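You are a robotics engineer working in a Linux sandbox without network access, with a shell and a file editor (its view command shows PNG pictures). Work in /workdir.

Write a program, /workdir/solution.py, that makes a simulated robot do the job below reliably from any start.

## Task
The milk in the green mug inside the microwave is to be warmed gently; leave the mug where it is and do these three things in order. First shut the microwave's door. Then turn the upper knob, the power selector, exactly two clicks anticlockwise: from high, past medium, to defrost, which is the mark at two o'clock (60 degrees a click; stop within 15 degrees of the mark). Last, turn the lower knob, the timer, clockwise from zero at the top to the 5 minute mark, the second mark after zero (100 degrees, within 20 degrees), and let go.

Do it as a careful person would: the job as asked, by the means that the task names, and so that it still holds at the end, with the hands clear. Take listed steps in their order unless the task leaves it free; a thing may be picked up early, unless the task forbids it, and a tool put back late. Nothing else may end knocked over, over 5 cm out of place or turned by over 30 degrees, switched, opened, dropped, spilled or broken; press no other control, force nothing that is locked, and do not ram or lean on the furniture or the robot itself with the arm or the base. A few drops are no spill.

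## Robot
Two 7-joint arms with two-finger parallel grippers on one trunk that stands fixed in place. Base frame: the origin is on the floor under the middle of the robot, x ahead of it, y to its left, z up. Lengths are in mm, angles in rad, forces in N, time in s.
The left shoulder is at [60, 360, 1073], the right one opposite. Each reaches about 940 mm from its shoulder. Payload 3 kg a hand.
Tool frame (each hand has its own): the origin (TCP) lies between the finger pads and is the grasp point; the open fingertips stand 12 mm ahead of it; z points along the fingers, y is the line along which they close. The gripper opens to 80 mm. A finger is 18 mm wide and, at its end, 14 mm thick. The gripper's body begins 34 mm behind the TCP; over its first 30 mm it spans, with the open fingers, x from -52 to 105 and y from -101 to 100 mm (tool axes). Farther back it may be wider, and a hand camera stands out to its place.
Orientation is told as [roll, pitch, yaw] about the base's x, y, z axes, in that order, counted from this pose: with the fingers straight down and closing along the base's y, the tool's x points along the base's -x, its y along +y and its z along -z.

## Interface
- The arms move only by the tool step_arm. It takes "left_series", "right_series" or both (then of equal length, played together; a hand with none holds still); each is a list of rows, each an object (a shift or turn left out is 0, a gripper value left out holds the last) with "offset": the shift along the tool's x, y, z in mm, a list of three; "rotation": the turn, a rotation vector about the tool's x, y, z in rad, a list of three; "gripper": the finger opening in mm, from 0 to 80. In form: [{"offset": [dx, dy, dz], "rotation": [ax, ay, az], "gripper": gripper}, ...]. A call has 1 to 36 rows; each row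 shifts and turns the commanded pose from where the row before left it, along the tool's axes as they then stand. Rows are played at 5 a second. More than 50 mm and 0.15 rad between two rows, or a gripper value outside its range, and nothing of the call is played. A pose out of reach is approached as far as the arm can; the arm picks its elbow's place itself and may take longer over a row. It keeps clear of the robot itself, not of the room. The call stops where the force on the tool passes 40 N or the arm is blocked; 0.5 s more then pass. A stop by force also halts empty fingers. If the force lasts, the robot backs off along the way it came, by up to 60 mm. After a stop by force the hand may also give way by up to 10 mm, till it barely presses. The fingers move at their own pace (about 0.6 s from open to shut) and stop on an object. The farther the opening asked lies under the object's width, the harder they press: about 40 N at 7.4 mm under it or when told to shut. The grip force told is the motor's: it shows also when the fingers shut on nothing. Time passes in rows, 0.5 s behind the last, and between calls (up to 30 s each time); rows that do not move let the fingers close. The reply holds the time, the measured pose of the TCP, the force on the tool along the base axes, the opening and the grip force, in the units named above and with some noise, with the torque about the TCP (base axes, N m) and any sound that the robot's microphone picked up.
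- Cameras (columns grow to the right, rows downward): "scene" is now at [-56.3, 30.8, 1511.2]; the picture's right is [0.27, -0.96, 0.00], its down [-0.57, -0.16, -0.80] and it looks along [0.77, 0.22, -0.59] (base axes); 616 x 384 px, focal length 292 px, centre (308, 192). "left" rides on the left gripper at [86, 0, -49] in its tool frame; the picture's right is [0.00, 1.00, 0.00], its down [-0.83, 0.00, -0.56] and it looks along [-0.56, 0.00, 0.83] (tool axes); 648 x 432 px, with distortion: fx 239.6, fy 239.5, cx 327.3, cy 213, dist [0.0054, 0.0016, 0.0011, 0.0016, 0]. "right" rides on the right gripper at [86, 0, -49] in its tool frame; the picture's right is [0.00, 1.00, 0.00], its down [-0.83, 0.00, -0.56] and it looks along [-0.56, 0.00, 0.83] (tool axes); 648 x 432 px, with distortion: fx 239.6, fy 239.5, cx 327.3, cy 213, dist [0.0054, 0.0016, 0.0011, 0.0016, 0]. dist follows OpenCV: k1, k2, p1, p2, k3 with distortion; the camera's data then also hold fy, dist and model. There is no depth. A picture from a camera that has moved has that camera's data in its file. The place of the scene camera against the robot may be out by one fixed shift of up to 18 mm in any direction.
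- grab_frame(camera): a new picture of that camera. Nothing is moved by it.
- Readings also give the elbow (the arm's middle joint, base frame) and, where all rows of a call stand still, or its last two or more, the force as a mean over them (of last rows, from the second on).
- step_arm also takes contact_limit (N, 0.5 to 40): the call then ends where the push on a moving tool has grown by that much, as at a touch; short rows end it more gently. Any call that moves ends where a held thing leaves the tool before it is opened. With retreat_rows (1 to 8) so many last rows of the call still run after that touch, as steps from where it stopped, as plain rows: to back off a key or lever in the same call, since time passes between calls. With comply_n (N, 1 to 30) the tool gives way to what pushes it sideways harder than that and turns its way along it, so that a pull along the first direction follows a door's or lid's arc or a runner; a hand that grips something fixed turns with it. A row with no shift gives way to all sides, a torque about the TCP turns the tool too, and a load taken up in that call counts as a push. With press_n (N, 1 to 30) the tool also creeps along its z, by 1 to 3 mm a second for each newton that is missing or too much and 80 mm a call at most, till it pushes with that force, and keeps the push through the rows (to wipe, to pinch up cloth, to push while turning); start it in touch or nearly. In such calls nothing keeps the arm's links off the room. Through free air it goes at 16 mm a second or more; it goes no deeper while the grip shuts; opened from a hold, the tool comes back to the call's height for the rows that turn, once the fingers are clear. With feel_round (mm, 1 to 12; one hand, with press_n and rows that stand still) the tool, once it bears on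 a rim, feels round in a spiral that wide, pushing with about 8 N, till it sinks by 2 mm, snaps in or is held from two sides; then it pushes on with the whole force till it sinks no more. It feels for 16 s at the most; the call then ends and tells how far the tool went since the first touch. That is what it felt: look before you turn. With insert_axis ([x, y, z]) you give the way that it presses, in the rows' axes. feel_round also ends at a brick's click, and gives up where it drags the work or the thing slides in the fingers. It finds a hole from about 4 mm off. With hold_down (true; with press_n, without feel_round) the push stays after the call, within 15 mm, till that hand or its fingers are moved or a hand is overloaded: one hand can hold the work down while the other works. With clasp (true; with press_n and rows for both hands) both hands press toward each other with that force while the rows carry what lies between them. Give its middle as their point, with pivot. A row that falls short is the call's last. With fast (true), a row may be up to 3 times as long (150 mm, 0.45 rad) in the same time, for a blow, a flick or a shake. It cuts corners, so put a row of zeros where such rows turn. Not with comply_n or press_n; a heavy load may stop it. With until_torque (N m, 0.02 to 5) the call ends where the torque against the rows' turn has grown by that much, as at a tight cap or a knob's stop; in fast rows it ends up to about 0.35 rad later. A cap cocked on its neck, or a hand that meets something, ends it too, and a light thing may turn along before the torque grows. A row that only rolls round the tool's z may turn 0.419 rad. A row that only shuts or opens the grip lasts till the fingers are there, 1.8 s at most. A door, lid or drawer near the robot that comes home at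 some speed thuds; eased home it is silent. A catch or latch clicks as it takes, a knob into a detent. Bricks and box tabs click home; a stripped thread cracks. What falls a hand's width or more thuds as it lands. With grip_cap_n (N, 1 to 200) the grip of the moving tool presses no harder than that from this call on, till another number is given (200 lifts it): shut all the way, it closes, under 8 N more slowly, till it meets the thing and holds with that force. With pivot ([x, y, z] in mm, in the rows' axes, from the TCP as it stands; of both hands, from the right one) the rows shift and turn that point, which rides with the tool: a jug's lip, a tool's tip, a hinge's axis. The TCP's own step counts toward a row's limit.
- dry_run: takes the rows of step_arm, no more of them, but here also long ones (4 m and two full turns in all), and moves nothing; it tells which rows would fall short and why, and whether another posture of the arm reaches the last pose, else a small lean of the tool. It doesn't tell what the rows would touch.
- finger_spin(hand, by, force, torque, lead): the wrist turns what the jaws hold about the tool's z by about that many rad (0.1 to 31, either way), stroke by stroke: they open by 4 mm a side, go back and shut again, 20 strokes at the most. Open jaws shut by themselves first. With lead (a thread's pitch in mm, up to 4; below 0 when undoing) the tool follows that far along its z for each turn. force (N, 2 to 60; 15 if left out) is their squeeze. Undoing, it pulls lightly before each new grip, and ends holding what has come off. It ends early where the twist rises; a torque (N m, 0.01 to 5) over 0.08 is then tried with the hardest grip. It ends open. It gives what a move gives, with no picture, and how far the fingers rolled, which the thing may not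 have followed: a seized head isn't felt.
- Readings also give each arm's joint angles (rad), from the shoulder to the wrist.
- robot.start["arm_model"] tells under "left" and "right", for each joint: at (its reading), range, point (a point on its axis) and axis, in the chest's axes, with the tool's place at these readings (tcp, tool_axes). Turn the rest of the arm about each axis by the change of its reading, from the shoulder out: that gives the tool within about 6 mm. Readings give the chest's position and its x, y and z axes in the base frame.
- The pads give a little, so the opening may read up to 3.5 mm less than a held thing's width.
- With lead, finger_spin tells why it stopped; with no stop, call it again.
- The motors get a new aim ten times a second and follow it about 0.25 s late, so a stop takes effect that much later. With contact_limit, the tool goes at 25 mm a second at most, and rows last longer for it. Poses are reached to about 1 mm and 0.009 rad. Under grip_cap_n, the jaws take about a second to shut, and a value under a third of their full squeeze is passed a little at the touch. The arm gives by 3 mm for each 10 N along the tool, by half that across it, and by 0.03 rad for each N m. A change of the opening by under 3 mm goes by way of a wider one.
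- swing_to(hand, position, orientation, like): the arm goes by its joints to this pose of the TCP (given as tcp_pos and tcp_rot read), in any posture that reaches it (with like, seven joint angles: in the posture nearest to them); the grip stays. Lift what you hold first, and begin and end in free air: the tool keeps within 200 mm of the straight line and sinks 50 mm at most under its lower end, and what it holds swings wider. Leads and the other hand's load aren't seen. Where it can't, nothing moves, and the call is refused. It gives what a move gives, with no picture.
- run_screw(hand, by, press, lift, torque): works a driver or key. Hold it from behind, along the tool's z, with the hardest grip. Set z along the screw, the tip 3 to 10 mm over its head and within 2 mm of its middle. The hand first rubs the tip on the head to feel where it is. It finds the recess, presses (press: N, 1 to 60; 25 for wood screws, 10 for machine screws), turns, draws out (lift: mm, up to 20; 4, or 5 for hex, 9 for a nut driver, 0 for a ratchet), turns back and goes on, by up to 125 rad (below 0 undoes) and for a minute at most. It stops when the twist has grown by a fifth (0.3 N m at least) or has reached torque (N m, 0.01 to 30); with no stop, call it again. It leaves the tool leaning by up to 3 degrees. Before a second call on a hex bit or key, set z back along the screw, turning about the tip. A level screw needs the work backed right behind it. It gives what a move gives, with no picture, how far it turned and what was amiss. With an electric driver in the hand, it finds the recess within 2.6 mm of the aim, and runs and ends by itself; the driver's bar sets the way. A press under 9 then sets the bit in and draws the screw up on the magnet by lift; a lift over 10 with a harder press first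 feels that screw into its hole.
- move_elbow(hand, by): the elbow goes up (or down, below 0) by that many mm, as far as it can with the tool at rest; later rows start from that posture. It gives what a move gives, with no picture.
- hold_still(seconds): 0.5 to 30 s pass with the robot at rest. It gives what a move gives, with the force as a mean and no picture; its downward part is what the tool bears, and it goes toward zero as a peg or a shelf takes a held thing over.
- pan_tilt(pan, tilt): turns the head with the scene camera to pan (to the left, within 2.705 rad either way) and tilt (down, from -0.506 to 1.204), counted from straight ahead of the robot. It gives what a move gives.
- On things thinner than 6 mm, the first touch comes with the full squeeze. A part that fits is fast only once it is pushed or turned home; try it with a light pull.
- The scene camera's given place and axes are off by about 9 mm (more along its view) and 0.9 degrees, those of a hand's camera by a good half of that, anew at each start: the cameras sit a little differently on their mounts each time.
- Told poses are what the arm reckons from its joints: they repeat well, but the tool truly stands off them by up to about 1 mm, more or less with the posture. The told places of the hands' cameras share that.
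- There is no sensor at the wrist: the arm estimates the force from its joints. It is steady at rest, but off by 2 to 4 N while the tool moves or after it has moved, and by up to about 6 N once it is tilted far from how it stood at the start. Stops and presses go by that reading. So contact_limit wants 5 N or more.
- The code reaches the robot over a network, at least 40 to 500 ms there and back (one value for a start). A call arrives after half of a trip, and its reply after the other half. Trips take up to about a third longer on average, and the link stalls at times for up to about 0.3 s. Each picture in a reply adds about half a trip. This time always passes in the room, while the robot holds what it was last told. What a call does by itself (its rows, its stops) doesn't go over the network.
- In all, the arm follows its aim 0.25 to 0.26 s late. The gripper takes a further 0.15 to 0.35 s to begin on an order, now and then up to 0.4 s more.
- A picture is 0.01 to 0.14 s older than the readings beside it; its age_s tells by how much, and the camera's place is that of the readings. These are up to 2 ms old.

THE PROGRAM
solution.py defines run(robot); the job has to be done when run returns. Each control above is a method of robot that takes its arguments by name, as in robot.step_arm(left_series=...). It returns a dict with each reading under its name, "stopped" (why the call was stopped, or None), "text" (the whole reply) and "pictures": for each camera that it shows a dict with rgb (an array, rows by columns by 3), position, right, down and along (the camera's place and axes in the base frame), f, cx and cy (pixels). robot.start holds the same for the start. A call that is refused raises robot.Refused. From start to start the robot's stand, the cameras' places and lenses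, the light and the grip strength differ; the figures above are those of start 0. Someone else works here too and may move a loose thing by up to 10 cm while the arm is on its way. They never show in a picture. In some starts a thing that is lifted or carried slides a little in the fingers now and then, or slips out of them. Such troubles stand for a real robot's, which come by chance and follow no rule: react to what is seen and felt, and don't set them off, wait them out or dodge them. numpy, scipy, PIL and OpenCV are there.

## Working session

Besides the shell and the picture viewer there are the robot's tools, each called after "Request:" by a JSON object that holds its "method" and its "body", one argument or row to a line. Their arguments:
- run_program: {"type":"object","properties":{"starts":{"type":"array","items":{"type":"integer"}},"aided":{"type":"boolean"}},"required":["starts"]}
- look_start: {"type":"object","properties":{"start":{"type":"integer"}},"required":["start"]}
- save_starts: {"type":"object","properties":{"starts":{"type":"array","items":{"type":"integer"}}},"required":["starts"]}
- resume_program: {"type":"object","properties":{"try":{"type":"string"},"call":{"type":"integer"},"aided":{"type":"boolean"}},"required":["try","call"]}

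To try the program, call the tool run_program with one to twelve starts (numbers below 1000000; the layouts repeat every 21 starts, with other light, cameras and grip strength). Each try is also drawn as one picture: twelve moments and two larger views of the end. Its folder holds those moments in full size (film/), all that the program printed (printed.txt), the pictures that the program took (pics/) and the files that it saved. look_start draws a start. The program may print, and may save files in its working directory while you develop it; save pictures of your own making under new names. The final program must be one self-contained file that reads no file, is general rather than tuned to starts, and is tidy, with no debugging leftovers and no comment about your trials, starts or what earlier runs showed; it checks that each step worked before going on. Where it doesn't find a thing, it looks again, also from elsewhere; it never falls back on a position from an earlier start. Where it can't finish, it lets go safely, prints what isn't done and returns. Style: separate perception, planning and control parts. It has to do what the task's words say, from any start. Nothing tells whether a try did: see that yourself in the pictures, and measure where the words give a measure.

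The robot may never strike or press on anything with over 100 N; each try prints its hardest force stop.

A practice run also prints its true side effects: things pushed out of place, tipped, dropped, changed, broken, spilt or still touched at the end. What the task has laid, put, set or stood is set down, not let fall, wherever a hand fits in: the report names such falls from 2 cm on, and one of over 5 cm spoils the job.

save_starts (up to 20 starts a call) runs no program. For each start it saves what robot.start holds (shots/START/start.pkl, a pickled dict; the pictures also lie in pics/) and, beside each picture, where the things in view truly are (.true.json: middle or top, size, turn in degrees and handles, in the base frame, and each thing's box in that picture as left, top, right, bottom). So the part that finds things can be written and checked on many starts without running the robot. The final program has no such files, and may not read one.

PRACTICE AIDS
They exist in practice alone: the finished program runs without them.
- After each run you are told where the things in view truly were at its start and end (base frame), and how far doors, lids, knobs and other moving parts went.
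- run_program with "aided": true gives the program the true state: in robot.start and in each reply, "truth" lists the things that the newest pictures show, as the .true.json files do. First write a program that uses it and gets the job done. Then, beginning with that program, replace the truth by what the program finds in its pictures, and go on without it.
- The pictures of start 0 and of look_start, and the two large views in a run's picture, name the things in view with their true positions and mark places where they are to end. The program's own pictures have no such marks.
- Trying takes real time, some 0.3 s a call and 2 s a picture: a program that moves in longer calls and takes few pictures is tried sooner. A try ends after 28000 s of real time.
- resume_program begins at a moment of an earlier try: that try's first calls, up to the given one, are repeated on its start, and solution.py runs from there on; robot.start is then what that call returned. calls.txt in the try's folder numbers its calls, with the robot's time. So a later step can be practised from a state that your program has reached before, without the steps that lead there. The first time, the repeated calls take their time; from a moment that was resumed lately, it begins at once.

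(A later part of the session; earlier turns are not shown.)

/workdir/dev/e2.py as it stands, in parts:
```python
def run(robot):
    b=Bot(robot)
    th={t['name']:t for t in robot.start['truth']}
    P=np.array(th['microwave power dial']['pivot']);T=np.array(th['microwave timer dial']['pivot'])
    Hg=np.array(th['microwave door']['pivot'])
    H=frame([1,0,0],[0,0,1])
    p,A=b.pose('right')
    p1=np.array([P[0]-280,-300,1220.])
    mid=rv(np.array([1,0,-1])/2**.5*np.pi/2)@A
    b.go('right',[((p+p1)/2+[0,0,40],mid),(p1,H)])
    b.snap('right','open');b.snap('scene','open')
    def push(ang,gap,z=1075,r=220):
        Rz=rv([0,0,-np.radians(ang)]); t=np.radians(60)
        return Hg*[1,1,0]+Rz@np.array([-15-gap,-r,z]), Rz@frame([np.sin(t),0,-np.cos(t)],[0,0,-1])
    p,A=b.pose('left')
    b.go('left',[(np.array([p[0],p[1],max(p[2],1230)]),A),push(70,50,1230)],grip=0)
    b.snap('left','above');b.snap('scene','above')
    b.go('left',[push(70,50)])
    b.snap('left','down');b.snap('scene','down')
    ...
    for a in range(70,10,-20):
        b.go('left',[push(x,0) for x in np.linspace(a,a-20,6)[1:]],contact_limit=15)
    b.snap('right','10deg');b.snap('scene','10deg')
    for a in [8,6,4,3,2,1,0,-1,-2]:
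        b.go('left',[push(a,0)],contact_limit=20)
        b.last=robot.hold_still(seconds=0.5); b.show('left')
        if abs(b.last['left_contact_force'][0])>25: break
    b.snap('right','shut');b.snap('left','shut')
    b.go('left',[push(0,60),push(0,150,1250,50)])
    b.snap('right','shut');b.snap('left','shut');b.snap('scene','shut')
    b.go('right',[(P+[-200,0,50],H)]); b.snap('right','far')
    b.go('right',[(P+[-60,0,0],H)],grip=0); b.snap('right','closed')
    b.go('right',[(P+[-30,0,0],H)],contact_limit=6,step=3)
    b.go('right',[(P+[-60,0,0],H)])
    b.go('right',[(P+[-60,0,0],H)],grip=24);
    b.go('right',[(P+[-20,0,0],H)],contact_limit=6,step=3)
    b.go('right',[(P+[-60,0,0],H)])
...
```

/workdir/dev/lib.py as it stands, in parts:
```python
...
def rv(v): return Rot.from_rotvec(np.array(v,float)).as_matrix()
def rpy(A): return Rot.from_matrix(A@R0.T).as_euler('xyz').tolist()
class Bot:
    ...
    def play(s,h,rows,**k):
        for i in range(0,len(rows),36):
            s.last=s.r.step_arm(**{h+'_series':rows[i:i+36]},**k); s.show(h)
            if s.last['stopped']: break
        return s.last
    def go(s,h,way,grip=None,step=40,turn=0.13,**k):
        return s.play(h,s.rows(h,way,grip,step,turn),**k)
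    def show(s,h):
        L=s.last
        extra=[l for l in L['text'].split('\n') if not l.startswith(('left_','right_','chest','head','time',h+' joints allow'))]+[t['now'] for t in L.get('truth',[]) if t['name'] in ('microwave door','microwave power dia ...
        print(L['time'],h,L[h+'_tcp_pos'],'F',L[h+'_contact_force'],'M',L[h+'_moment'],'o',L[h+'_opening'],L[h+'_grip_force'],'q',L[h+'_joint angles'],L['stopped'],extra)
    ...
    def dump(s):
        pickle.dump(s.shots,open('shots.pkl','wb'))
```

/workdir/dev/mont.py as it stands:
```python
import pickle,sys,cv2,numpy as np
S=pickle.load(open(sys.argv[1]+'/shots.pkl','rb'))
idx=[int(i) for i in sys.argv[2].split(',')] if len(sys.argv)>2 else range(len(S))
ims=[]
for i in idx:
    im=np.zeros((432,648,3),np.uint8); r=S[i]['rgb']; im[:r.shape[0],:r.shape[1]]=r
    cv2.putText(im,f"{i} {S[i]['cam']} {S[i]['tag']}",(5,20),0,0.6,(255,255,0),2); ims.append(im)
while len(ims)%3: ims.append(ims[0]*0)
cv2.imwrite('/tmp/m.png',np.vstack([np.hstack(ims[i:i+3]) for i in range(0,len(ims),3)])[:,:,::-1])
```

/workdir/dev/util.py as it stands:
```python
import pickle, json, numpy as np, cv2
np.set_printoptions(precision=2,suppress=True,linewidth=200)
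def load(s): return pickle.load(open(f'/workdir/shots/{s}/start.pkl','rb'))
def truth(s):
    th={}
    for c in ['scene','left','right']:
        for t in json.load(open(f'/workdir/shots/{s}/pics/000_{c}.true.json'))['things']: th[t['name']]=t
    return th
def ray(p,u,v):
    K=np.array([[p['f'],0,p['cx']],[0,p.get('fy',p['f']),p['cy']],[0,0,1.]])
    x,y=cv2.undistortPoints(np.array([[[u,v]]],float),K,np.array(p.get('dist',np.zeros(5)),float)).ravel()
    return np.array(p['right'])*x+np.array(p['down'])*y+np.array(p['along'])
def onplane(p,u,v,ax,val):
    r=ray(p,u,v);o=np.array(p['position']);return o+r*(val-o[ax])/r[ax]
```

View /workdir/runs/004_start0/film.png

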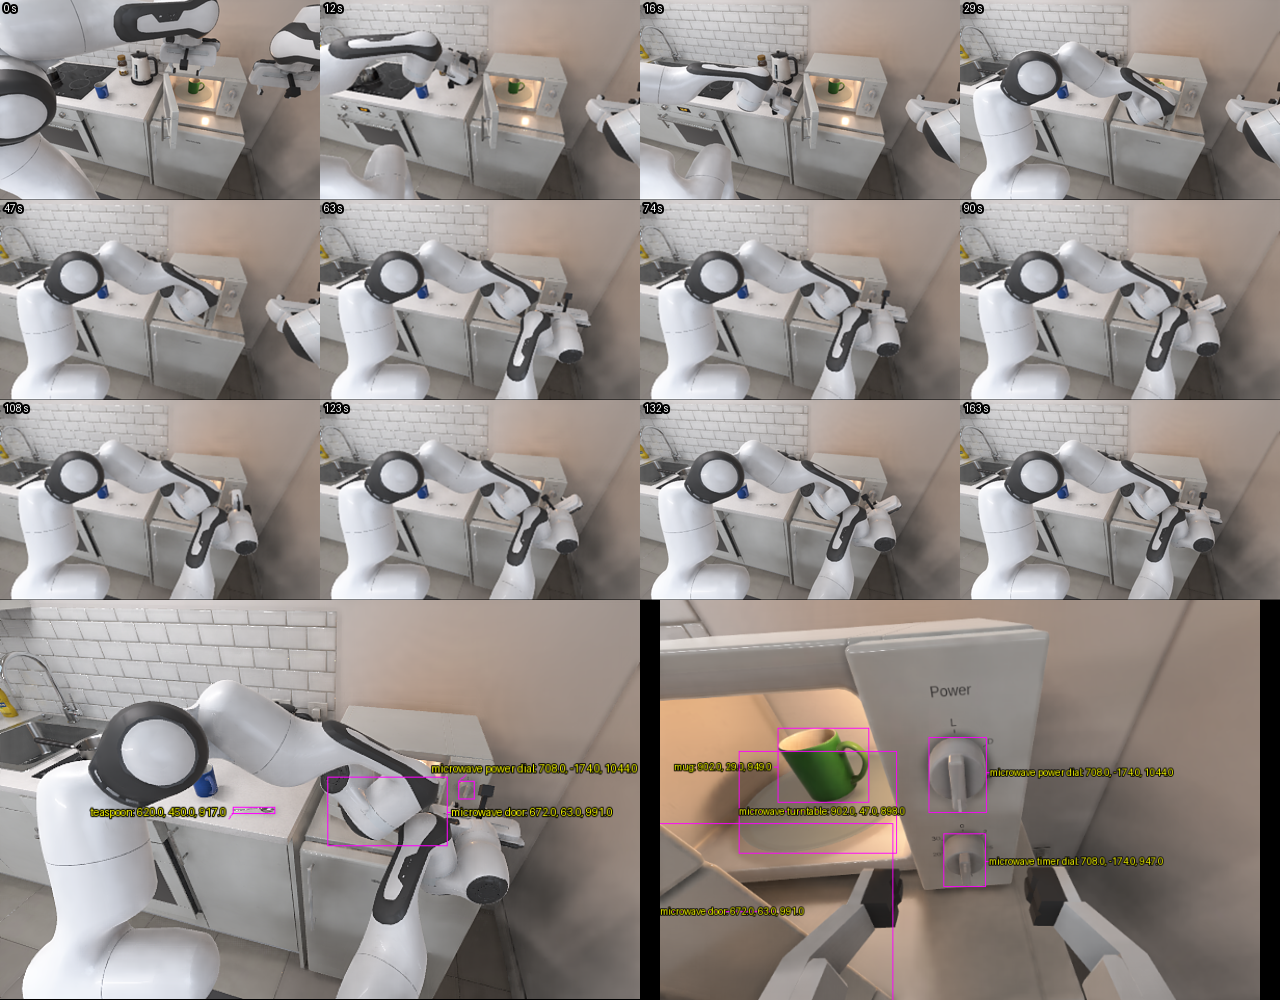

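```bash
cd /workdir/dev; python3 - <<'E'
s=open('lib.py').read()
s=s.replace("            if s.last['stopped']: break\n","            if 'out of reach' in s.last['text']: s.dump(); raise SystemError('reach')\n            if s.last['stopped']: break\n")
open('lib.py','w').write(s)
s=open('e2.py').read()
s=s.replace("""    mid=rv(np.array([1,0,-1])/2**.5*np.pi/2)@A
    b.go('right',[((p+p1)/2+[0,0,40],mid),(p1,H)])
""","""    b.go('right',[(np.array([p[0],-330,1280]),A)])
    b.last=robot.swing_to(hand='right',position=p1.tolist(),orientation=rpy(H),like=[0.5,-0.4,-0.2,2.6,-2.6,0.7,-0.5]); b.show('right')
""").replace("p1=np.array([P[0]-280,-300,1220.])","p1=np.array([P[0]-220,-300,1200.])")
s=s.replace("z=1075,r=220","z=1085,r=250").replace("t=np.radians(60)","t=np.radians(35)").replace("-15-gap","-14-gap")
s=s.replace("b.go('left',[push(0,60),push(0,150,1250,50)])","b.go('left',[push(0,60),push(0,100,1250),push(30,100,1280,100)])")
open('e2.py','w').write(s)
E
cat lib.py e2.py > ../solution.py
```

```text
(no output)
```

Request:
{"method": "run_program", "body": {
  "starts": [0],
  "aided": true
}}

```text
start 0: the program ran to its end; ended at 171 s after 93 calls; force stops 1, the hardest at 44 N; side effects: none; picture: runs/005_start0/film.png
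truly, at the start (base frame, mm): microwave door middle [565.0, 156.0, 991.0], turned to 70.0 degrees (shut 0.0, open 100.0); microwave power dial middle [708.0, -174.0, 1044.0], turned to 180.0 degrees (shut 0.0, open 180.0); microwave timer dial middle [708.0, -174.0, 947.0], turned to 0.0 degrees (shut 0.0, open 300.0)
truly, at the end (base frame, mm): microwave door middle [736.0, 56.0, 991.0], turned to -0.0 degrees (shut 0.0, open 100.0); microwave power dial middle [708.0, -174.0, 1044.0], turned to 60.0 degrees (shut 0.0, open 180.0); microwave timer dial middle [708.0, -174.0, 947.0], turned to 93.8 degrees (shut 0.0, open 300.0); mug middle [907.0, 30.0, 949.0], turned -71.0 degrees; microwave turntable middle [902.0, 47.0, 898.0], turned to 1459.3 degrees (shut 0.0, open 90.0); teaspoon middle [620.0, 450.0, 917.0], turned -80.0 degrees
truly, parts that move: microwave door turns from 0 (shut) to 100 (open) degrees: 70 at the start, -0 to 70 on the way, -0 at the end; microwave power dial turns from 0 (shut) to 180 (open) degrees: 180 at the start, 60 to 180 on the way, 60 at the end; microwave timer dial turns from 0 (shut) to 300 (open) degrees: 0 at the start, 0 to 100.1 on the way, 93.8 at the end; microwave turntable turns from 0 (shut) to 90 (open) degrees: 0 at the start, 0 to 1459.3 on the way, 1459.3 at the end
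 at 44 N', -0.0, 60.0, 0.0]
123.2 right [704.3, -173.7, 947.0] F [0.0, -2.0, -1.8] M [0.16, -0.17, 0.35] o 39.2 23.5 q [0.656, 0.45, -0.29, 2.183, -2.684, 1.044, -0.545] None ['stops so far: 1, the hardest at 44 N', -0.0, 60.0, 0.6]
124.6 right [704.3, -173.7, 947.0] F [-0.2, -1.5, -1.7] M [0.15, -0.28, 0.18] o 39.2 23.2 q [0.656, 0.45, -0.29, 2.183, -2.684, 1.044, -0.545] None ['stops so far: 1, the hardest at 44 N', -0.0, 60.0, 0.5]
128.3 right [704.3, -173.9, 947.0] F [-0.6, -1.2, -1.9] M [0.18, -0.2, 0.09] o 39.2 23.3 q [0.586, 0.442, -0.218, 2.187, -2.691, 1.058, -0.133] None ['stops so far: 1, the hardest at 44 N', -0.0, 60.0, 25.5]
130.8 right [704.3, -174.1, 947.0] F [-0.2, -1.6, -2.5] M [0.21, -0.19, 0.24] o 39.2 23.3 q [0.517, 0.436, -0.15, 2.189, -2.7, 1.068, 0.279] None ['stops so far: 1, the hardest at 44 N', -0.0, 60.0, 50.5]
132.9 right [704.3, -174.1, 947.0] F [-0.3, -1.4, -2.4] M [0.22, -0.16, 0.27] o 56.1 0.2 q [0.517, 0.435, -0.15, 2.189, -2.7, 1.068, 0.278] None ['stops so far: 1, the hardest at 44 N', -0.0, 60.0, 50.3]
135.2 right [704.2, -173.9, 948.0] F [0.0, -2.4, -2.4] M [0.15, -0.16, 0.38] o 56.1 0.1 q [0.642, 0.447, -0.278, 2.185, -2.69, 1.045, -0.548] None ['stops so far: 1, the hardest at 44 N', -0.0, 60.0, 49.7]
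137.1 right [704.4, -173.6, 947.6] F [-0.3, -1.7, -1.5] M [0.23, -0.11, 0.33] o 39.1 24.4 q [0.642, 0.447, -0.276, 2.183, -2.69, 1.044, -0.546] None ['stops so far: 1, the hardest at 44 N', -0.0, 60.0, 49.9]
138.6 right [704.4, -173.6, 947.6] F [-0.2, -2.4, -1.3] M [0.25, 0.02, 0.67] o 39.1 23.8 q [0.642, 0.447, -0.276, 2.183, -2.69, 1.044, -0.546] None ['stops so far: 1, the hardest at 44 N', -0.0, 60.0, 49.9]
142.2 right [704.4, -174.1, 947.7] F [0.3, -2.5, -0.8] M [0.14, -0.13, 0.33] o 39.1 23.5 q [0.572, 0.44, -0.206, 2.187, -2.698, 1.058, -0.134] None ['stops so far: 1, the hardest at 44 N', -0.0, 60.0, 75.0]
144.7 right [704.4, -174.6, 947.6] F [1.1, -4.8, 0.0] M [0.03, 0.11, 0.33] o 39.1 24.2 q [0.503, 0.433, -0.136, 2.189, -2.707, 1.066, 0.279] None ['stops so far: 1, the hardest at 44 N', -0.0, 60.0, 100.0]
146.7 right [703.9, -173.5, 947.6] F [0.6, -2.4, -0.8] M [0.1, 0.04, 0.36] o 56.1 0.0 q [0.504, 0.433, -0.136, 2.189, -2.705, 1.066, 0.279] None ['stops so far: 1, the hardest at 44 N', -0.0, 60.0, 100.1]
148.8 right [652.4, -174.2, 927.0] F [0.4, -1.3, 0.3] M [0.31, 0.01, 0.51] o 56.1 0.0 q [0.588, 0.393, -0.168, 2.347, -2.676, 1.176, -0.126] None ['stops so far: 1, the hardest at 44 N', -0.0, 60.0, 99.8]
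```

```bash
cd /workdir; sed -e "s/'stops so far: 1, the hardest at 44 N', //" runs/005_start0/printed.txt | cut -c1-260 | head -52; python3 dev/mont.py runs/005_start0 0,1,2,4,6,7,10,11,12,13,14,15
```

```text
1.3 right [506.2, -330.3, 1280.0] F [-2.1, -2.3, 1.6] M [0.36, -0.23, -0.05] o 79.9 0.1 q [0.066, -0.328, -0.002, 1.885, 0.002, 1.585, 0.065] None [70.0, 180.0, 0.0]
6.0 right [502.0, -300.5, 1200.1] F [-0.5, -1.4, -0.6] M [0.04, 0.1, 0.29] o 79.9 0.1 q [0.464, -0.768, -0.326, 2.742, -2.691, 0.52, -0.627] None [70.0, 180.0, 0.0]
11.0 left [464.6, 202.2, 1230.1] F [0.1, -1.1, -0.7] M [0.17, 0.18, -0.08] o 0.0 29.1 q [0.698, -0.668, -0.393, 2.403, 0.269, 0.977, -0.998] None [70.0, 180.0, 0.0]
13.8 left [464.6, 202.8, 1084.8] F [0.3, 0.2, 0.3] M [0.14, 0.17, -0.1] o 0.0 29.1 q [0.763, -0.578, -0.501, 2.683, 0.375, 0.637, -1.203] None [70.0, 180.0, 0.0]
17.8 left [482.5, 155.7, 1084.6] F [-2.1, -0.2, 0.3] M [0.09, 0.09, -0.03] o 0.0 29.1 q [0.855, -0.457, -0.478, 2.606, 0.447, 0.571, -1.178] None [69.8, 180.0, 0.0]
22.2 left [521.2, 77.4, 1086.0] F [-1.4, 1.3, 0.8] M [-0.08, 0.13, -0.01] o 0.0 29.7 q [0.805, -0.23, -0.248, 2.487, 0.421, 0.328, -0.682] None [49.7, 180.0, 0.0]
26.6 left [584.9, 19.6, 1084.3] F [-0.6, 1.0, -0.4] M [-0.12, 0.05, -0.19] o 0.0 29.7 q [0.656, 0.017, -0.087, 2.257, -0.099, 0.253, 0.134] None [30.0, 180.0, 0.0]
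31.0 left [665.4, -16.1, 1085.0] F [-0.9, -0.4, 0.7] M [0.0, -0.09, -0.04] o 0.0 29.2 q [0.737, 0.272, -0.18, 1.874, -0.407, 0.464, 0.714] None [9.8, 180.0, 0.0]
33.4 left [672.4, -18.4, 1085.3] F [-1.2, 0.1, -0.8] M [0.01, 0.02, -0.08] o 0.0 28.6 q [0.749, 0.297, -0.192, 1.836, -0.419, 0.49, 0.761] None [8.1, 180.0, 0.0]
34.8 left [672.4, -18.0, 1085.4] F [-0.9, 0.3, -1.0] M [0.08, -0.05, -0.13] o 0.0 29.1 q [0.747, 0.295, -0.192, 1.838, -0.419, 0.49, 0.761] None [8.1, 180.0, 0.0]
36.0 left [682.0, -18.8, 1084.7] F [-1.1, -0.3, -0.1] M [-0.11, -0.2, -0.1] o 0.0 29.1 q [0.75, 0.325, -0.201, 1.796, -0.419, 0.513, 0.785] None [5.9, 180.0, 0.0]
37.4 left [681.9, -18.9, 1084.9] F [-1.0, -0.5, 0.2] M [-0.04, -0.12, -0.13] o 0.0 29.2 q [0.75, 0.325, -0.201, 1.796, -0.421, 0.511, 0.785] None [5.9, 180.0, 0.0]
38.7 left [691.4, -20.6, 1084.8] F [-1.3, -1.7, -1.9] M [0.03, -0.24, -0.16] o 0.0 29.4 q [0.754, 0.354, -0.208, 1.751, -0.417, 0.539, 0.81] None [2.3, 180.0, 0.0]
40.1 left [691.3, -20.6, 1084.9] F [-1.2, -1.4, -2.2] M [0.05, -0.25, -0.14] o 0.0 29.0 q [0.754, 0.354, -0.208, 1.751, -0.419, 0.538, 0.812] None ['heard: click', -0.0, 180.0, 0.0]
41.1 left [694.3, -21.2, 1084.9] F [-1.1, -1.2, -0.8] M [0.05, -0.28, -0.2] o 0.0 29.1 q [0.759, 0.365, -0.215, 1.735, -0.421, 0.548, 0.836] None [-0.0, 180.0, 0.0]
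42.5 left [694.3, -21.1, 1084.8] F [-1.1, -0.9, -0.9] M [0.09, -0.11, -0.16] o 0.0 28.8 q [0.757, 0.365, -0.215, 1.735, -0.421, 0.546, 0.836] None [-0.0, 180.0, 0.0]
43.6 left [699.8, -21.0, 1084.8] F [-1.8, -1.0, -0.6] M [0.05, -0.09, -0.09] o 0.0 28.7 q [0.759, 0.382, -0.218, 1.703, -0.421, 0.574, 0.845] None [-0.0, 180.0, 0.0]
45.0 left [699.8, -21.0, 1085.0] F [-1.7, -1.1, -0.8] M [0.01, -0.21, -0.1] o 0.0 29.4 q [0.761, 0.382, -0.218, 1.705, -0.421, 0.572, 0.845] None [-0.0, 180.0, 0.0]
46.0 left [703.4, -22.2, 1085.2] F [-2.6, -0.2, -1.0] M [0.1, -0.37, -0.13] o 0.0 28.6 q [0.759, 0.394, -0.22, 1.686, -0.419, 0.583, 0.85] None [-0.0, 180.0, 0.0]
47.4 left [703.4, -22.2, 1085.1] F [-2.4, -0.2, -1.5] M [-0.01, -0.39, -0.09] o 0.0 28.9 q [0.759, 0.394, -0.22, 1.686, -0.419, 0.581, 0.85] None [-0.0, 180.0, 0.0]
48.5 left [707.7, -22.0, 1085.3] F [-4.1, -1.9, -1.0] M [0.28, -0.26, -0.11] o 0.0 29.2 q [0.761, 0.407, -0.225, 1.669, -0.417, 0.588, 0.871] None [-0.0, 180.0, 0.0]
49.9 left [707.7, -22.0, 1085.3] F [-4.2, -2.0, -1.4] M [0.26, -0.28, -0.09] o 0.0 29.2 q [0.761, 0.407, -0.225, 1.669, -0.417, 0.588, 0.871] None [-0.0, 180.0, 0.0]
51.0 left [707.7, -22.3, 1085.4] F [-18.1, 0.7, -0.1] M [0.19, -0.19, -0.09] o 0.0 28.7 q [0.771, 0.414, -0.232, 1.655, -0.428, 0.613, 0.89] None [-0.0, 180.0, 0.0]
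52.4 left [707.7, -22.3, 1085.4] F [-18.5, 1.1, 0.4] M [0.13, -0.14, -0.15] o 0.0 28.9 q [0.77, 0.414, -0.232, 1.655, -0.428, 0.613, 0.888] None [-0.0, 180.0, 0.0]
53.8 left [707.6, -21.9, 1085.5] F [-11.3, 3.9, -0.2] M [0.18, -0.36, 0.09] o 0.0 0.0 q [0.768, 0.415, -0.229, 1.644, -0.414, 0.634, 0.89] stopped in row 1 (left hand): the force on the tool passed its limit at 44 N (the readings are from after the stop); the 
55.1 left [707.5, -21.7, 1085.5] F [-10.3, 2.9, 0.6] M [0.13, -0.38, 0.13] o 0.0 0.0 q [0.768, 0.415, -0.229, 1.646, -0.415, 0.632, 0.892] None [-0.0, 180.0, 0.0]
60.5 left [576.0, 196.5, 1279.2] F [-1.2, 0.8, -0.6] M [-0.03, 0.0, -0.36] o 0.0 0.0 q [0.867, -0.44, -0.499, 2.15, -0.143, 0.778, -0.112] None [-0.0, 180.0, 0.0]
64.1 right [521.4, -173.4, 1094.2] F [-0.8, -2.8, -2.0] M [0.28, -0.24, 0.55] o 79.9 0.0 q [0.642, -0.342, -0.113, 2.733, -2.468, 0.962, -0.469] None [-0.0, 180.0, 0.0]
66.4 right [661.9, -174.0, 1043.2] F [-0.4, -3.2, -2.5] M [0.2, -0.19, 0.45] o 0.0 30.6 q [0.569, 0.131, -0.183, 2.335, -2.656, 0.941, -0.274] None [-0.0, 180.0, 0.0]
69.3 right [675.6, -173.9, 1044.3] F [-1.4, -1.9, -0.6] M [0.0, 0.04, 0.32] o 0.0 31.3 q [0.559, 0.161, -0.187, 2.29, -2.663, 0.92, -0.271] stopped in row 7 (right hand): the force on the tool changed by as much as was asked; the commanded pose now lies on the
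70.4 right [662.5, -173.4, 1043.5] F [0.6, -2.5, -0.7] M [0.06, -0.04, 0.46] o 0.0 31.2 q [0.564, 0.131, -0.18, 2.335, -2.669, 0.942, -0.265] None [-0.0, 180.0, 0.0]
72.0 right [662.2, -174.5, 1044.5] F [0.3, -2.2, -0.7] M [0.09, 0.03, 0.37] o 23.9 0.1 q [0.564, 0.129, -0.18, 2.337, -2.655, 0.944, -0.274] None [-0.0, 180.0, 0.0]
75.1 right [686.7, -175.0, 1043.7] F [-0.9, -1.1, -1.4] M [0.03, -0.04, 0.23] o 23.9 0.1 q [0.546, 0.187, -0.185, 2.255, -2.67, 0.913, -0.264] stopped in row 11 (right hand): the force on the tool changed by as much as was asked; the commanded pose now lies on
76.2 right [662.4, -173.5, 1044.3] F [0.1, -2.4, -1.1] M [0.16, -0.24, 0.4] o 23.9 0.1 q [0.56, 0.129, -0.175, 2.335, -2.653, 0.942, -0.276] None [-0.0, 179.9, 0.0]
77.8 right [661.7, -174.2, 1043.7] F [-0.9, -1.7, -1.1] M [0.26, -0.16, 0.36] o 56.0 0.1 q [0.56, 0.129, -0.175, 2.339, -2.655, 0.946, -0.274] None [-0.0, 179.9, 0.0]
81.7 right [703.5, -173.9, 1044.0] F [-1.0, 0.2, -1.6] M [0.03, 0.01, 0.22] o 56.0 0.1 q [0.531, 0.227, -0.183, 2.197, -2.69, 0.888, -0.251] None [-0.0, 179.9, 0.0]
84.9 right [703.7, -174.1, 1043.9] F [-1.4, 0.5, -1.5] M [0.05, -0.02, -0.05] o 39.2 23.8 q [0.531, 0.227, -0.183, 2.197, -2.691, 0.888, -0.251] None [-0.0, 180.0, 0.0]
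86.4 right [703.7, -174.1, 1043.9] F [-1.4, 0.3, -1.6] M [0.05, -0.03, 0.16] o 39.2 24.1 q [0.531, 0.227, -0.183, 2.197, -2.691, 0.888, -0.25] None [-0.0, 180.0, 0.0]
89.1 right [703.7, -174.0, 1043.9] F [-1.2, -0.9, -0.7] M [0.11, 0.15, 0.58] o 39.2 23.8 q [0.552, 0.229, -0.206, 2.197, -2.693, 0.887, -0.508] None [-0.0, 164.9, 0.0]
91.2 right [703.7, -174.0, 1043.8] F [-0.9, -2.4, -1.1] M [-0.04, 0.16, 0.57] o 39.2 24.0 q [0.572, 0.23, -0.227, 2.197, -2.697, 0.887, -0.759] None [-0.0, 150.1, 0.0]
93.3 right [703.7, -173.9, 1043.8] F [-0.6, -1.1, -1.0] M [-0.01, -0.16, 0.34] o 39.2 23.8 q [0.595, 0.23, -0.25, 2.194, -2.69, 0.876, -1.028] None [-0.0, 134.8, 0.0]
95.4 right [703.6, -173.8, 1043.7] F [-0.1, -1.2, -1.1] M [0.17, -0.34, 0.24] o 39.2 23.4 q [0.616, 0.232, -0.272, 2.194, -2.69, 0.876, -1.283] None ['heard: click', -0.0, 119.8, 0.0]
98.2 right [703.5, -173.7, 1043.6] F [0.2, -0.7, -1.6] M [0.03, 0.25, 0.27] o 39.2 23.5 q [0.641, 0.234, -0.293, 2.194, -2.679, 0.876, -1.545] None [-0.0, 104.9, 0.0]
100.3 right [703.5, -173.7, 1043.5] F [0.1, -1.4, -6.9] M [0.19, -0.46, 0.29] o 39.2 23.7 q [0.661, 0.234, -0.318, 2.194, -2.679, 0.873, -1.799] None [-0.0, 90.0, 0.0]
102.4 right [703.4, -173.5, 1043.4] F [0.5, 0.0, -5.5] M [0.27, 0.15, 0.11] o 39.2 23.7 q [0.684, 0.237, -0.34, 2.192, -2.679, 0.867, -2.059] None [-0.0, 74.9, 0.0]
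104.5 right [703.4, -173.5, 1043.3] F [-2.0, -0.4, -5.8] M [0.09, 0.3, 0.21] o 39.2 23.3 q [0.709, 0.239, -0.365, 2.192, -2.677, 0.866, -2.316] None ['heard: click', -0.0, 60.0, 0.0]
108.7 right [703.3, -173.8, 1042.1] F [-2.0, -0.4, -0.6] M [0.1, 0.09, 0.19] o 56.1 0.1 q [0.707, 0.243, -0.363, 2.192, -2.677, 0.867, -2.313] None [-0.0, 60.0, 0.0]
113.8 right [652.9, -174.6, 995.4] F [-1.8, -2.2, -0.8] M [0.15, 0.0, 0.36] o 56.1 0.1 q [0.609, 0.222, -0.206, 2.372, -2.67, 1.056, -0.202] None [-0.0, 60.0, 0.0]
116.0 right [651.8, -173.9, 946.9] F [1.0, -0.9, -0.5] M [0.28, 0.05, 0.25] o 56.1 0.2 q [0.703, 0.349, -0.283, 2.358, -2.656, 1.131, -0.55] None [-0.0, 60.0, 0.0]
121.1 right [704.0, -174.4, 947.3] F [-0.6, -1.4, -1.6] M [0.15, -0.13, 0.18] o 56.1 0.0 q [0.656, 0.45, -0.291, 2.185, -2.686, 1.047, -0.541] None [-0.0, 60.0, 0.0]
123.2 right [704.3, -173.7, 947.0] F [0.0, -2.0, -1.8] M [0.16, -0.17, 0.35] o 39.2 23.5 q [0.656, 0.45, -0.29, 2.183, -2.684, 1.044, -0.545] None [-0.0, 60.0, 0.6]
124.6 right [704.3, -173.7, 947.0] F [-0.2, -1.5, -1.7] M [0.15, -0.28, 0.18] o 39.2 23.2 q [0.656, 0.45, -0.29, 2.183, -2.684, 1.044, -0.545] None [-0.0, 60.0, 0.5]
```

View /tmp/m.png

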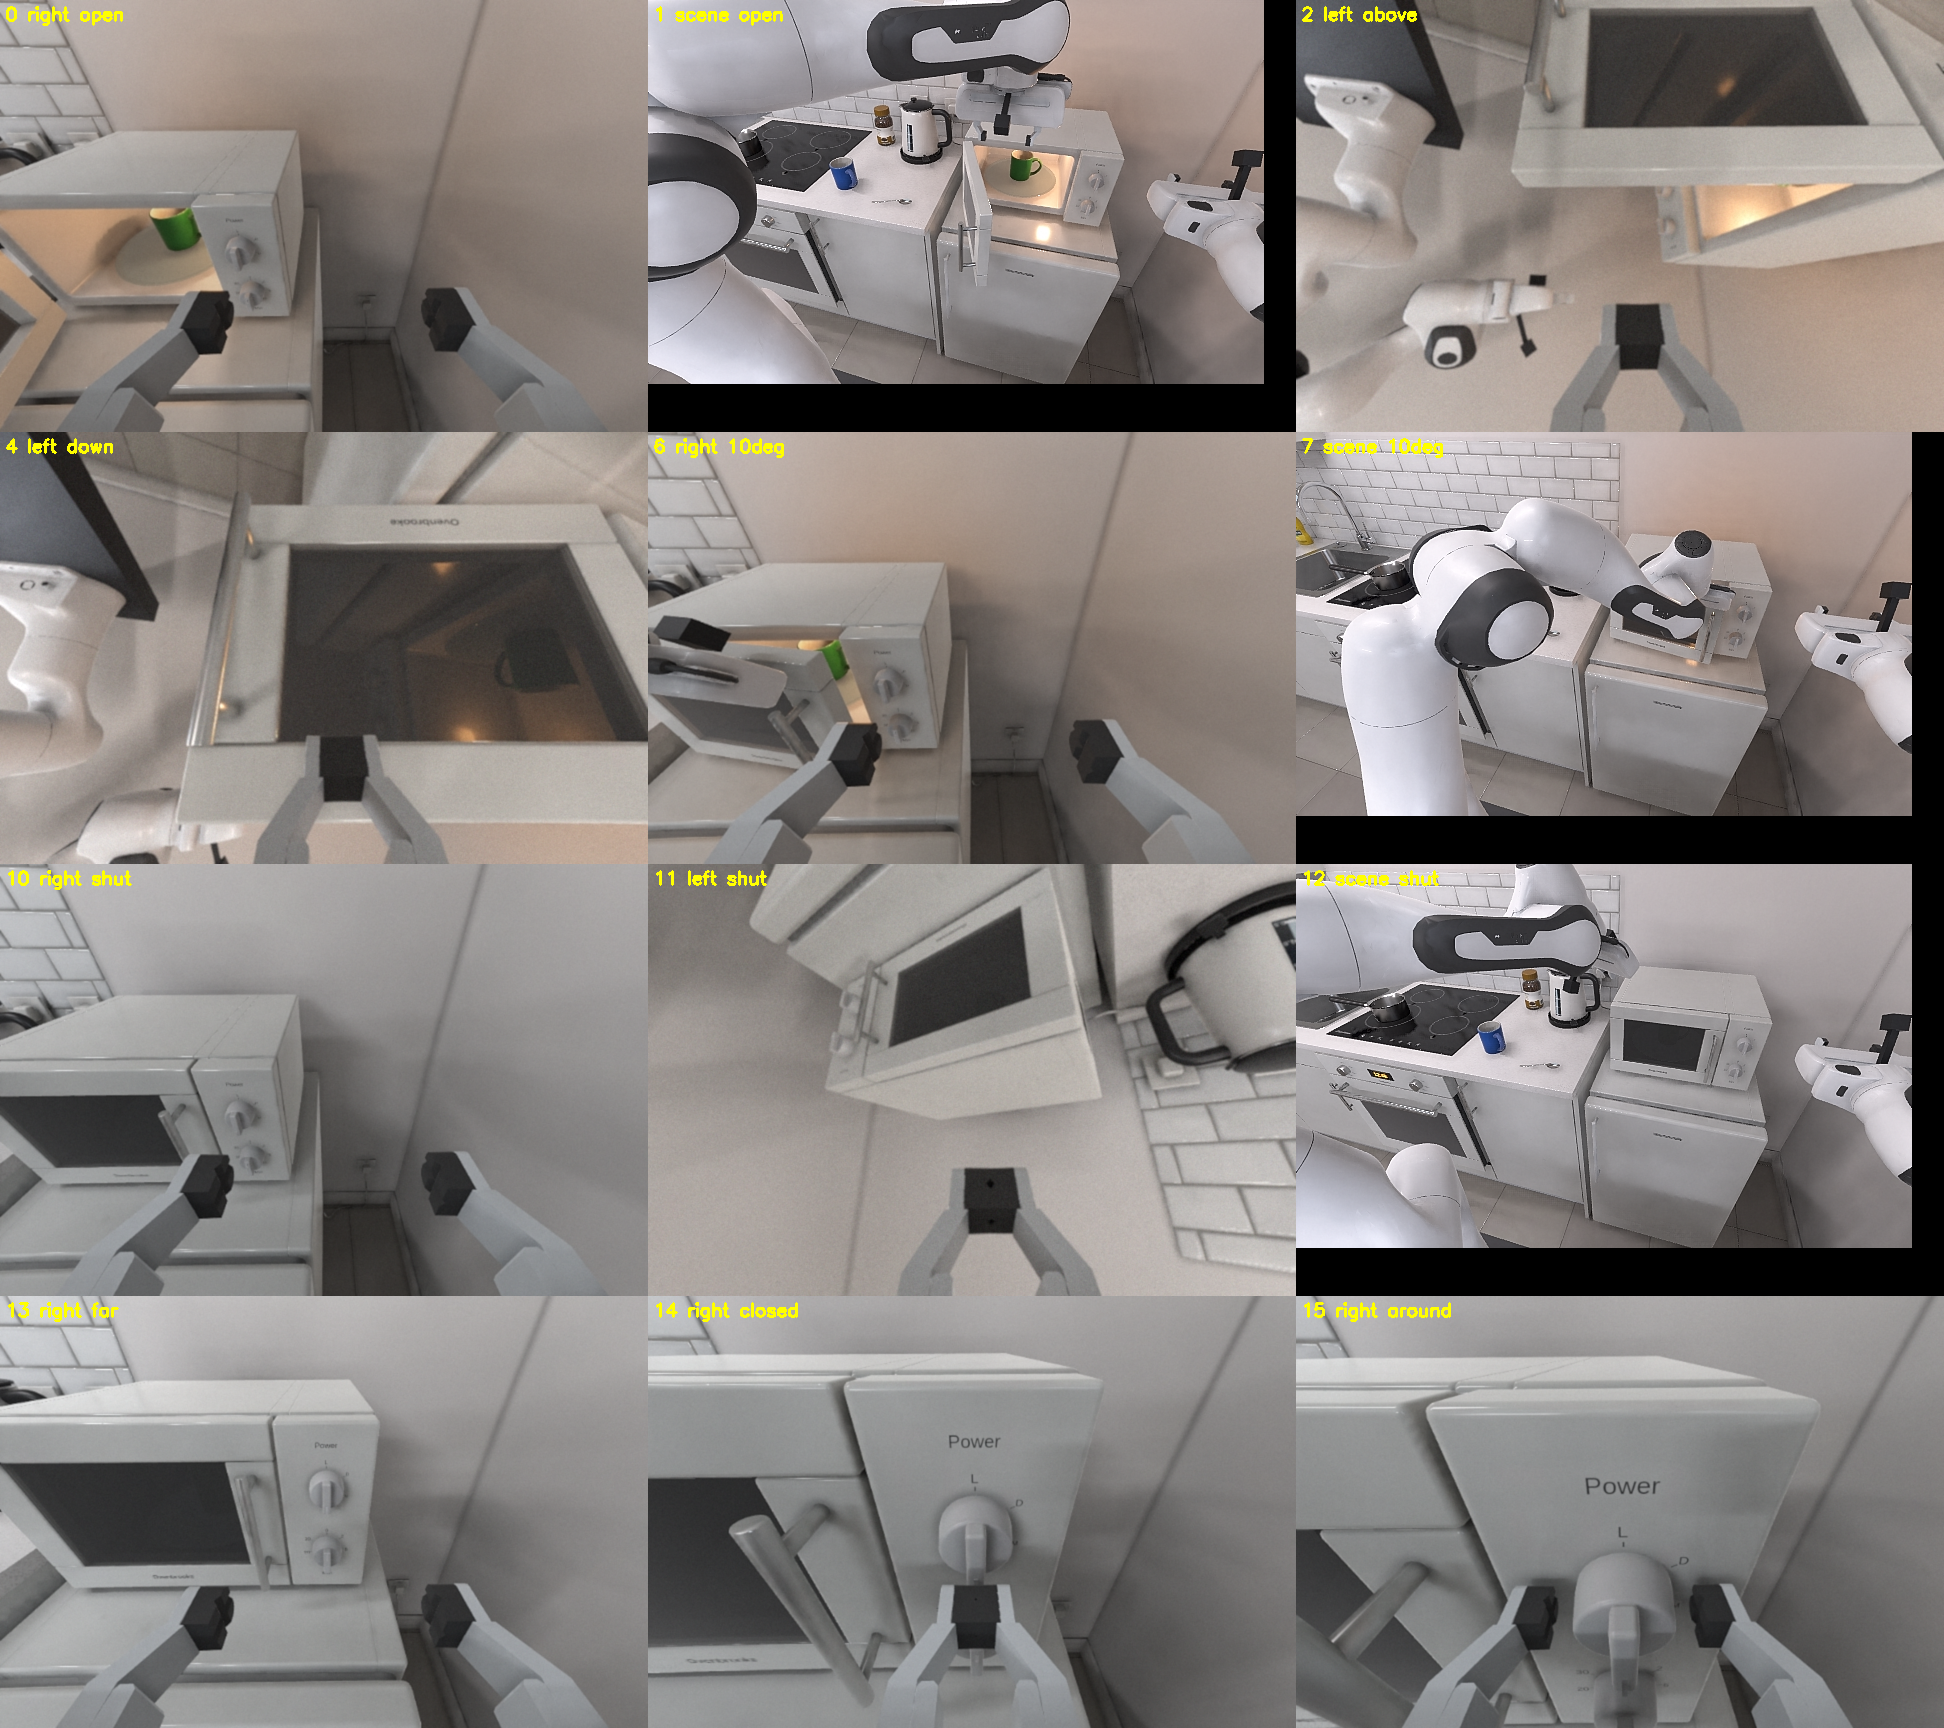

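```bash
cd /workdir; python3 dev/mont.py runs/005_start0 18,19,20,21,22,24,27,28,29; grep -o "stopped in row.*" runs/005_start0/printed.txt | cut -c1-400
```

```text
stopped in row 1 (left hand): the force on the tool passed its limit at 44 N (the readings are from after the stop); the commanded pose is now the measured one ['stops so far: 1, the hardest at 44 N', 'stopped in row 1 (left hand): the force on the tool passed its limit at 44 N (the readings are from after the stop); the commanded pose is now the measured one', -0.0, 180.0, 0.0]
stopped in row 7 (right hand): the force on the tool changed by as much as was asked; the commanded pose now lies on the row's line, as far along as the tool got ['stops so far: 1, the hardest at 44 N', "stopped in row 7 (right hand): the force on the tool changed by as much as was asked; the commanded pose now lies on the row's line, as far along as the tool got", -0.0, 180.0, 0.0]
stopped in row 11 (right hand): the force on the tool changed by as much as was asked; the commanded pose now lies on the row's line, as far along as the tool got ['stops so far: 1, the hardest at 44 N', "stopped in row 11 (right hand): the force on the tool changed by as much as was asked; the commanded pose now lies on the row's line, as far along as the tool got", -0.0, 179.9, 0.0]
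```

View /tmp/m.png

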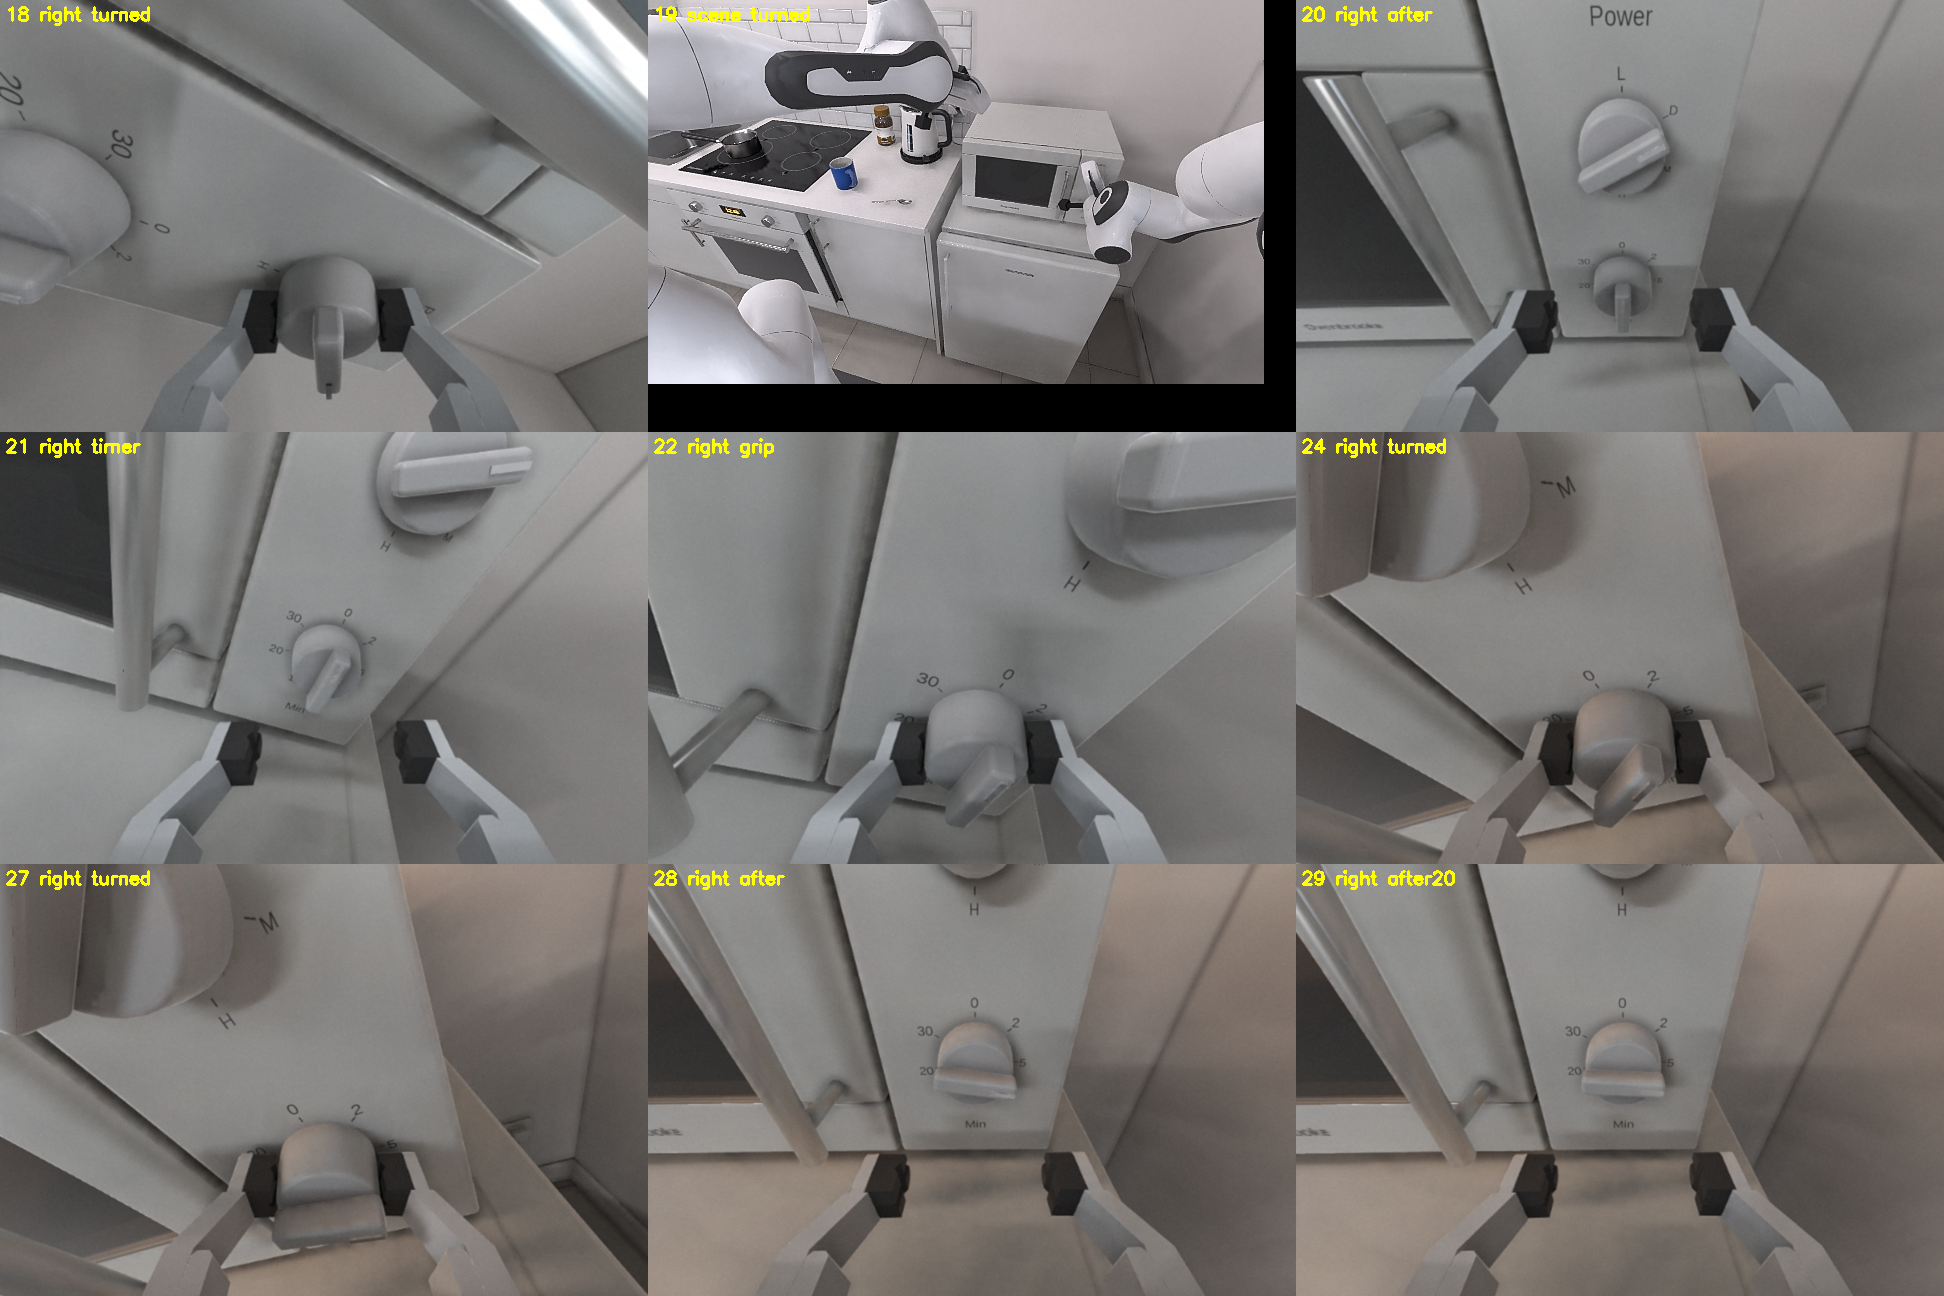

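```bash
cd /workdir/dev; cat >> util.py <<'E'
def proj(p,X):
    X=np.asarray(X,float); d=X-np.array(p['position'])
    z=d@np.array(p['along']); x=d@np.array(p['right'])/z; y=d@np.array(p['down'])/z
    k1,k2,p1,p2,k3=p.get('dist',np.zeros(5)); r=x*x+y*y; s=1+r*(k1+r*(k2+r*k3))
    u=x*s+2*p1*x*y+p2*(r+2*x*x); v=y*s+p1*(r+2*y*y)+2*p2*x*y
    return np.stack([p['cx']+p['f']*u,p['cy']+p.get('fy',p['f'])*v],-1)
def rect(p,O,U,V,ur,vr,k=3,grid=20):
    us=np.arange(ur[0]*k,ur[1]*k)/k; vs=np.arange(vr[0]*k,vr[1]*k)/k
    X=np.array(O,float)+us[None,:,None]*np.array(U,float)+vs[:,None,None]*np.array(V,float)
    uv=proj(p,X).astype(np.float32)
    im=cv2.remap(p['rgb'],uv[...,0],uv[...,1],cv2.INTER_CUBIC)
    if grid:
        for u in range(-400,400,grid):
            for v in range(-400,400,grid):
                cv2.circle(im,(int((u-ur[0])*k),int((v-vr[0])*k)),1,(255,0,0),-1)
            if u%(2*grid)==0:
                cv2.putText(im,str(u),(int((u-ur[0])*k)-8,12),0,0.4,(255,255,0)); cv2.putText(im,str(u),(0,int((u-vr[0])*k)+4),0,0.4,(255,255,0))
    return im
def shots(r): return pickle.load(open(f'/workdir/runs/{r}/shots.pkl','rb'))
def save(im,n='/tmp/z.png'): cv2.imwrite(n,im[:,:,::-1])
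E
python3 -c "
from util import *
S=shots('005_start0'); S4=shots('003_start4')
a=rect(S[13],[722,0,991],[0,-1,0],[0,0,-1],(-250,250),(-145,145))
b=rect(S[1],[750,0,991],[0,-1,0],[0,0,-1],(-250,250),(-145,145))
b=rect(S4[2],[800,0,991],[0,-1,0],[0,0,-1],(-250,250),(-145,145))
save(np.vstack([a,b]))
"
```

```text
(no output)
```

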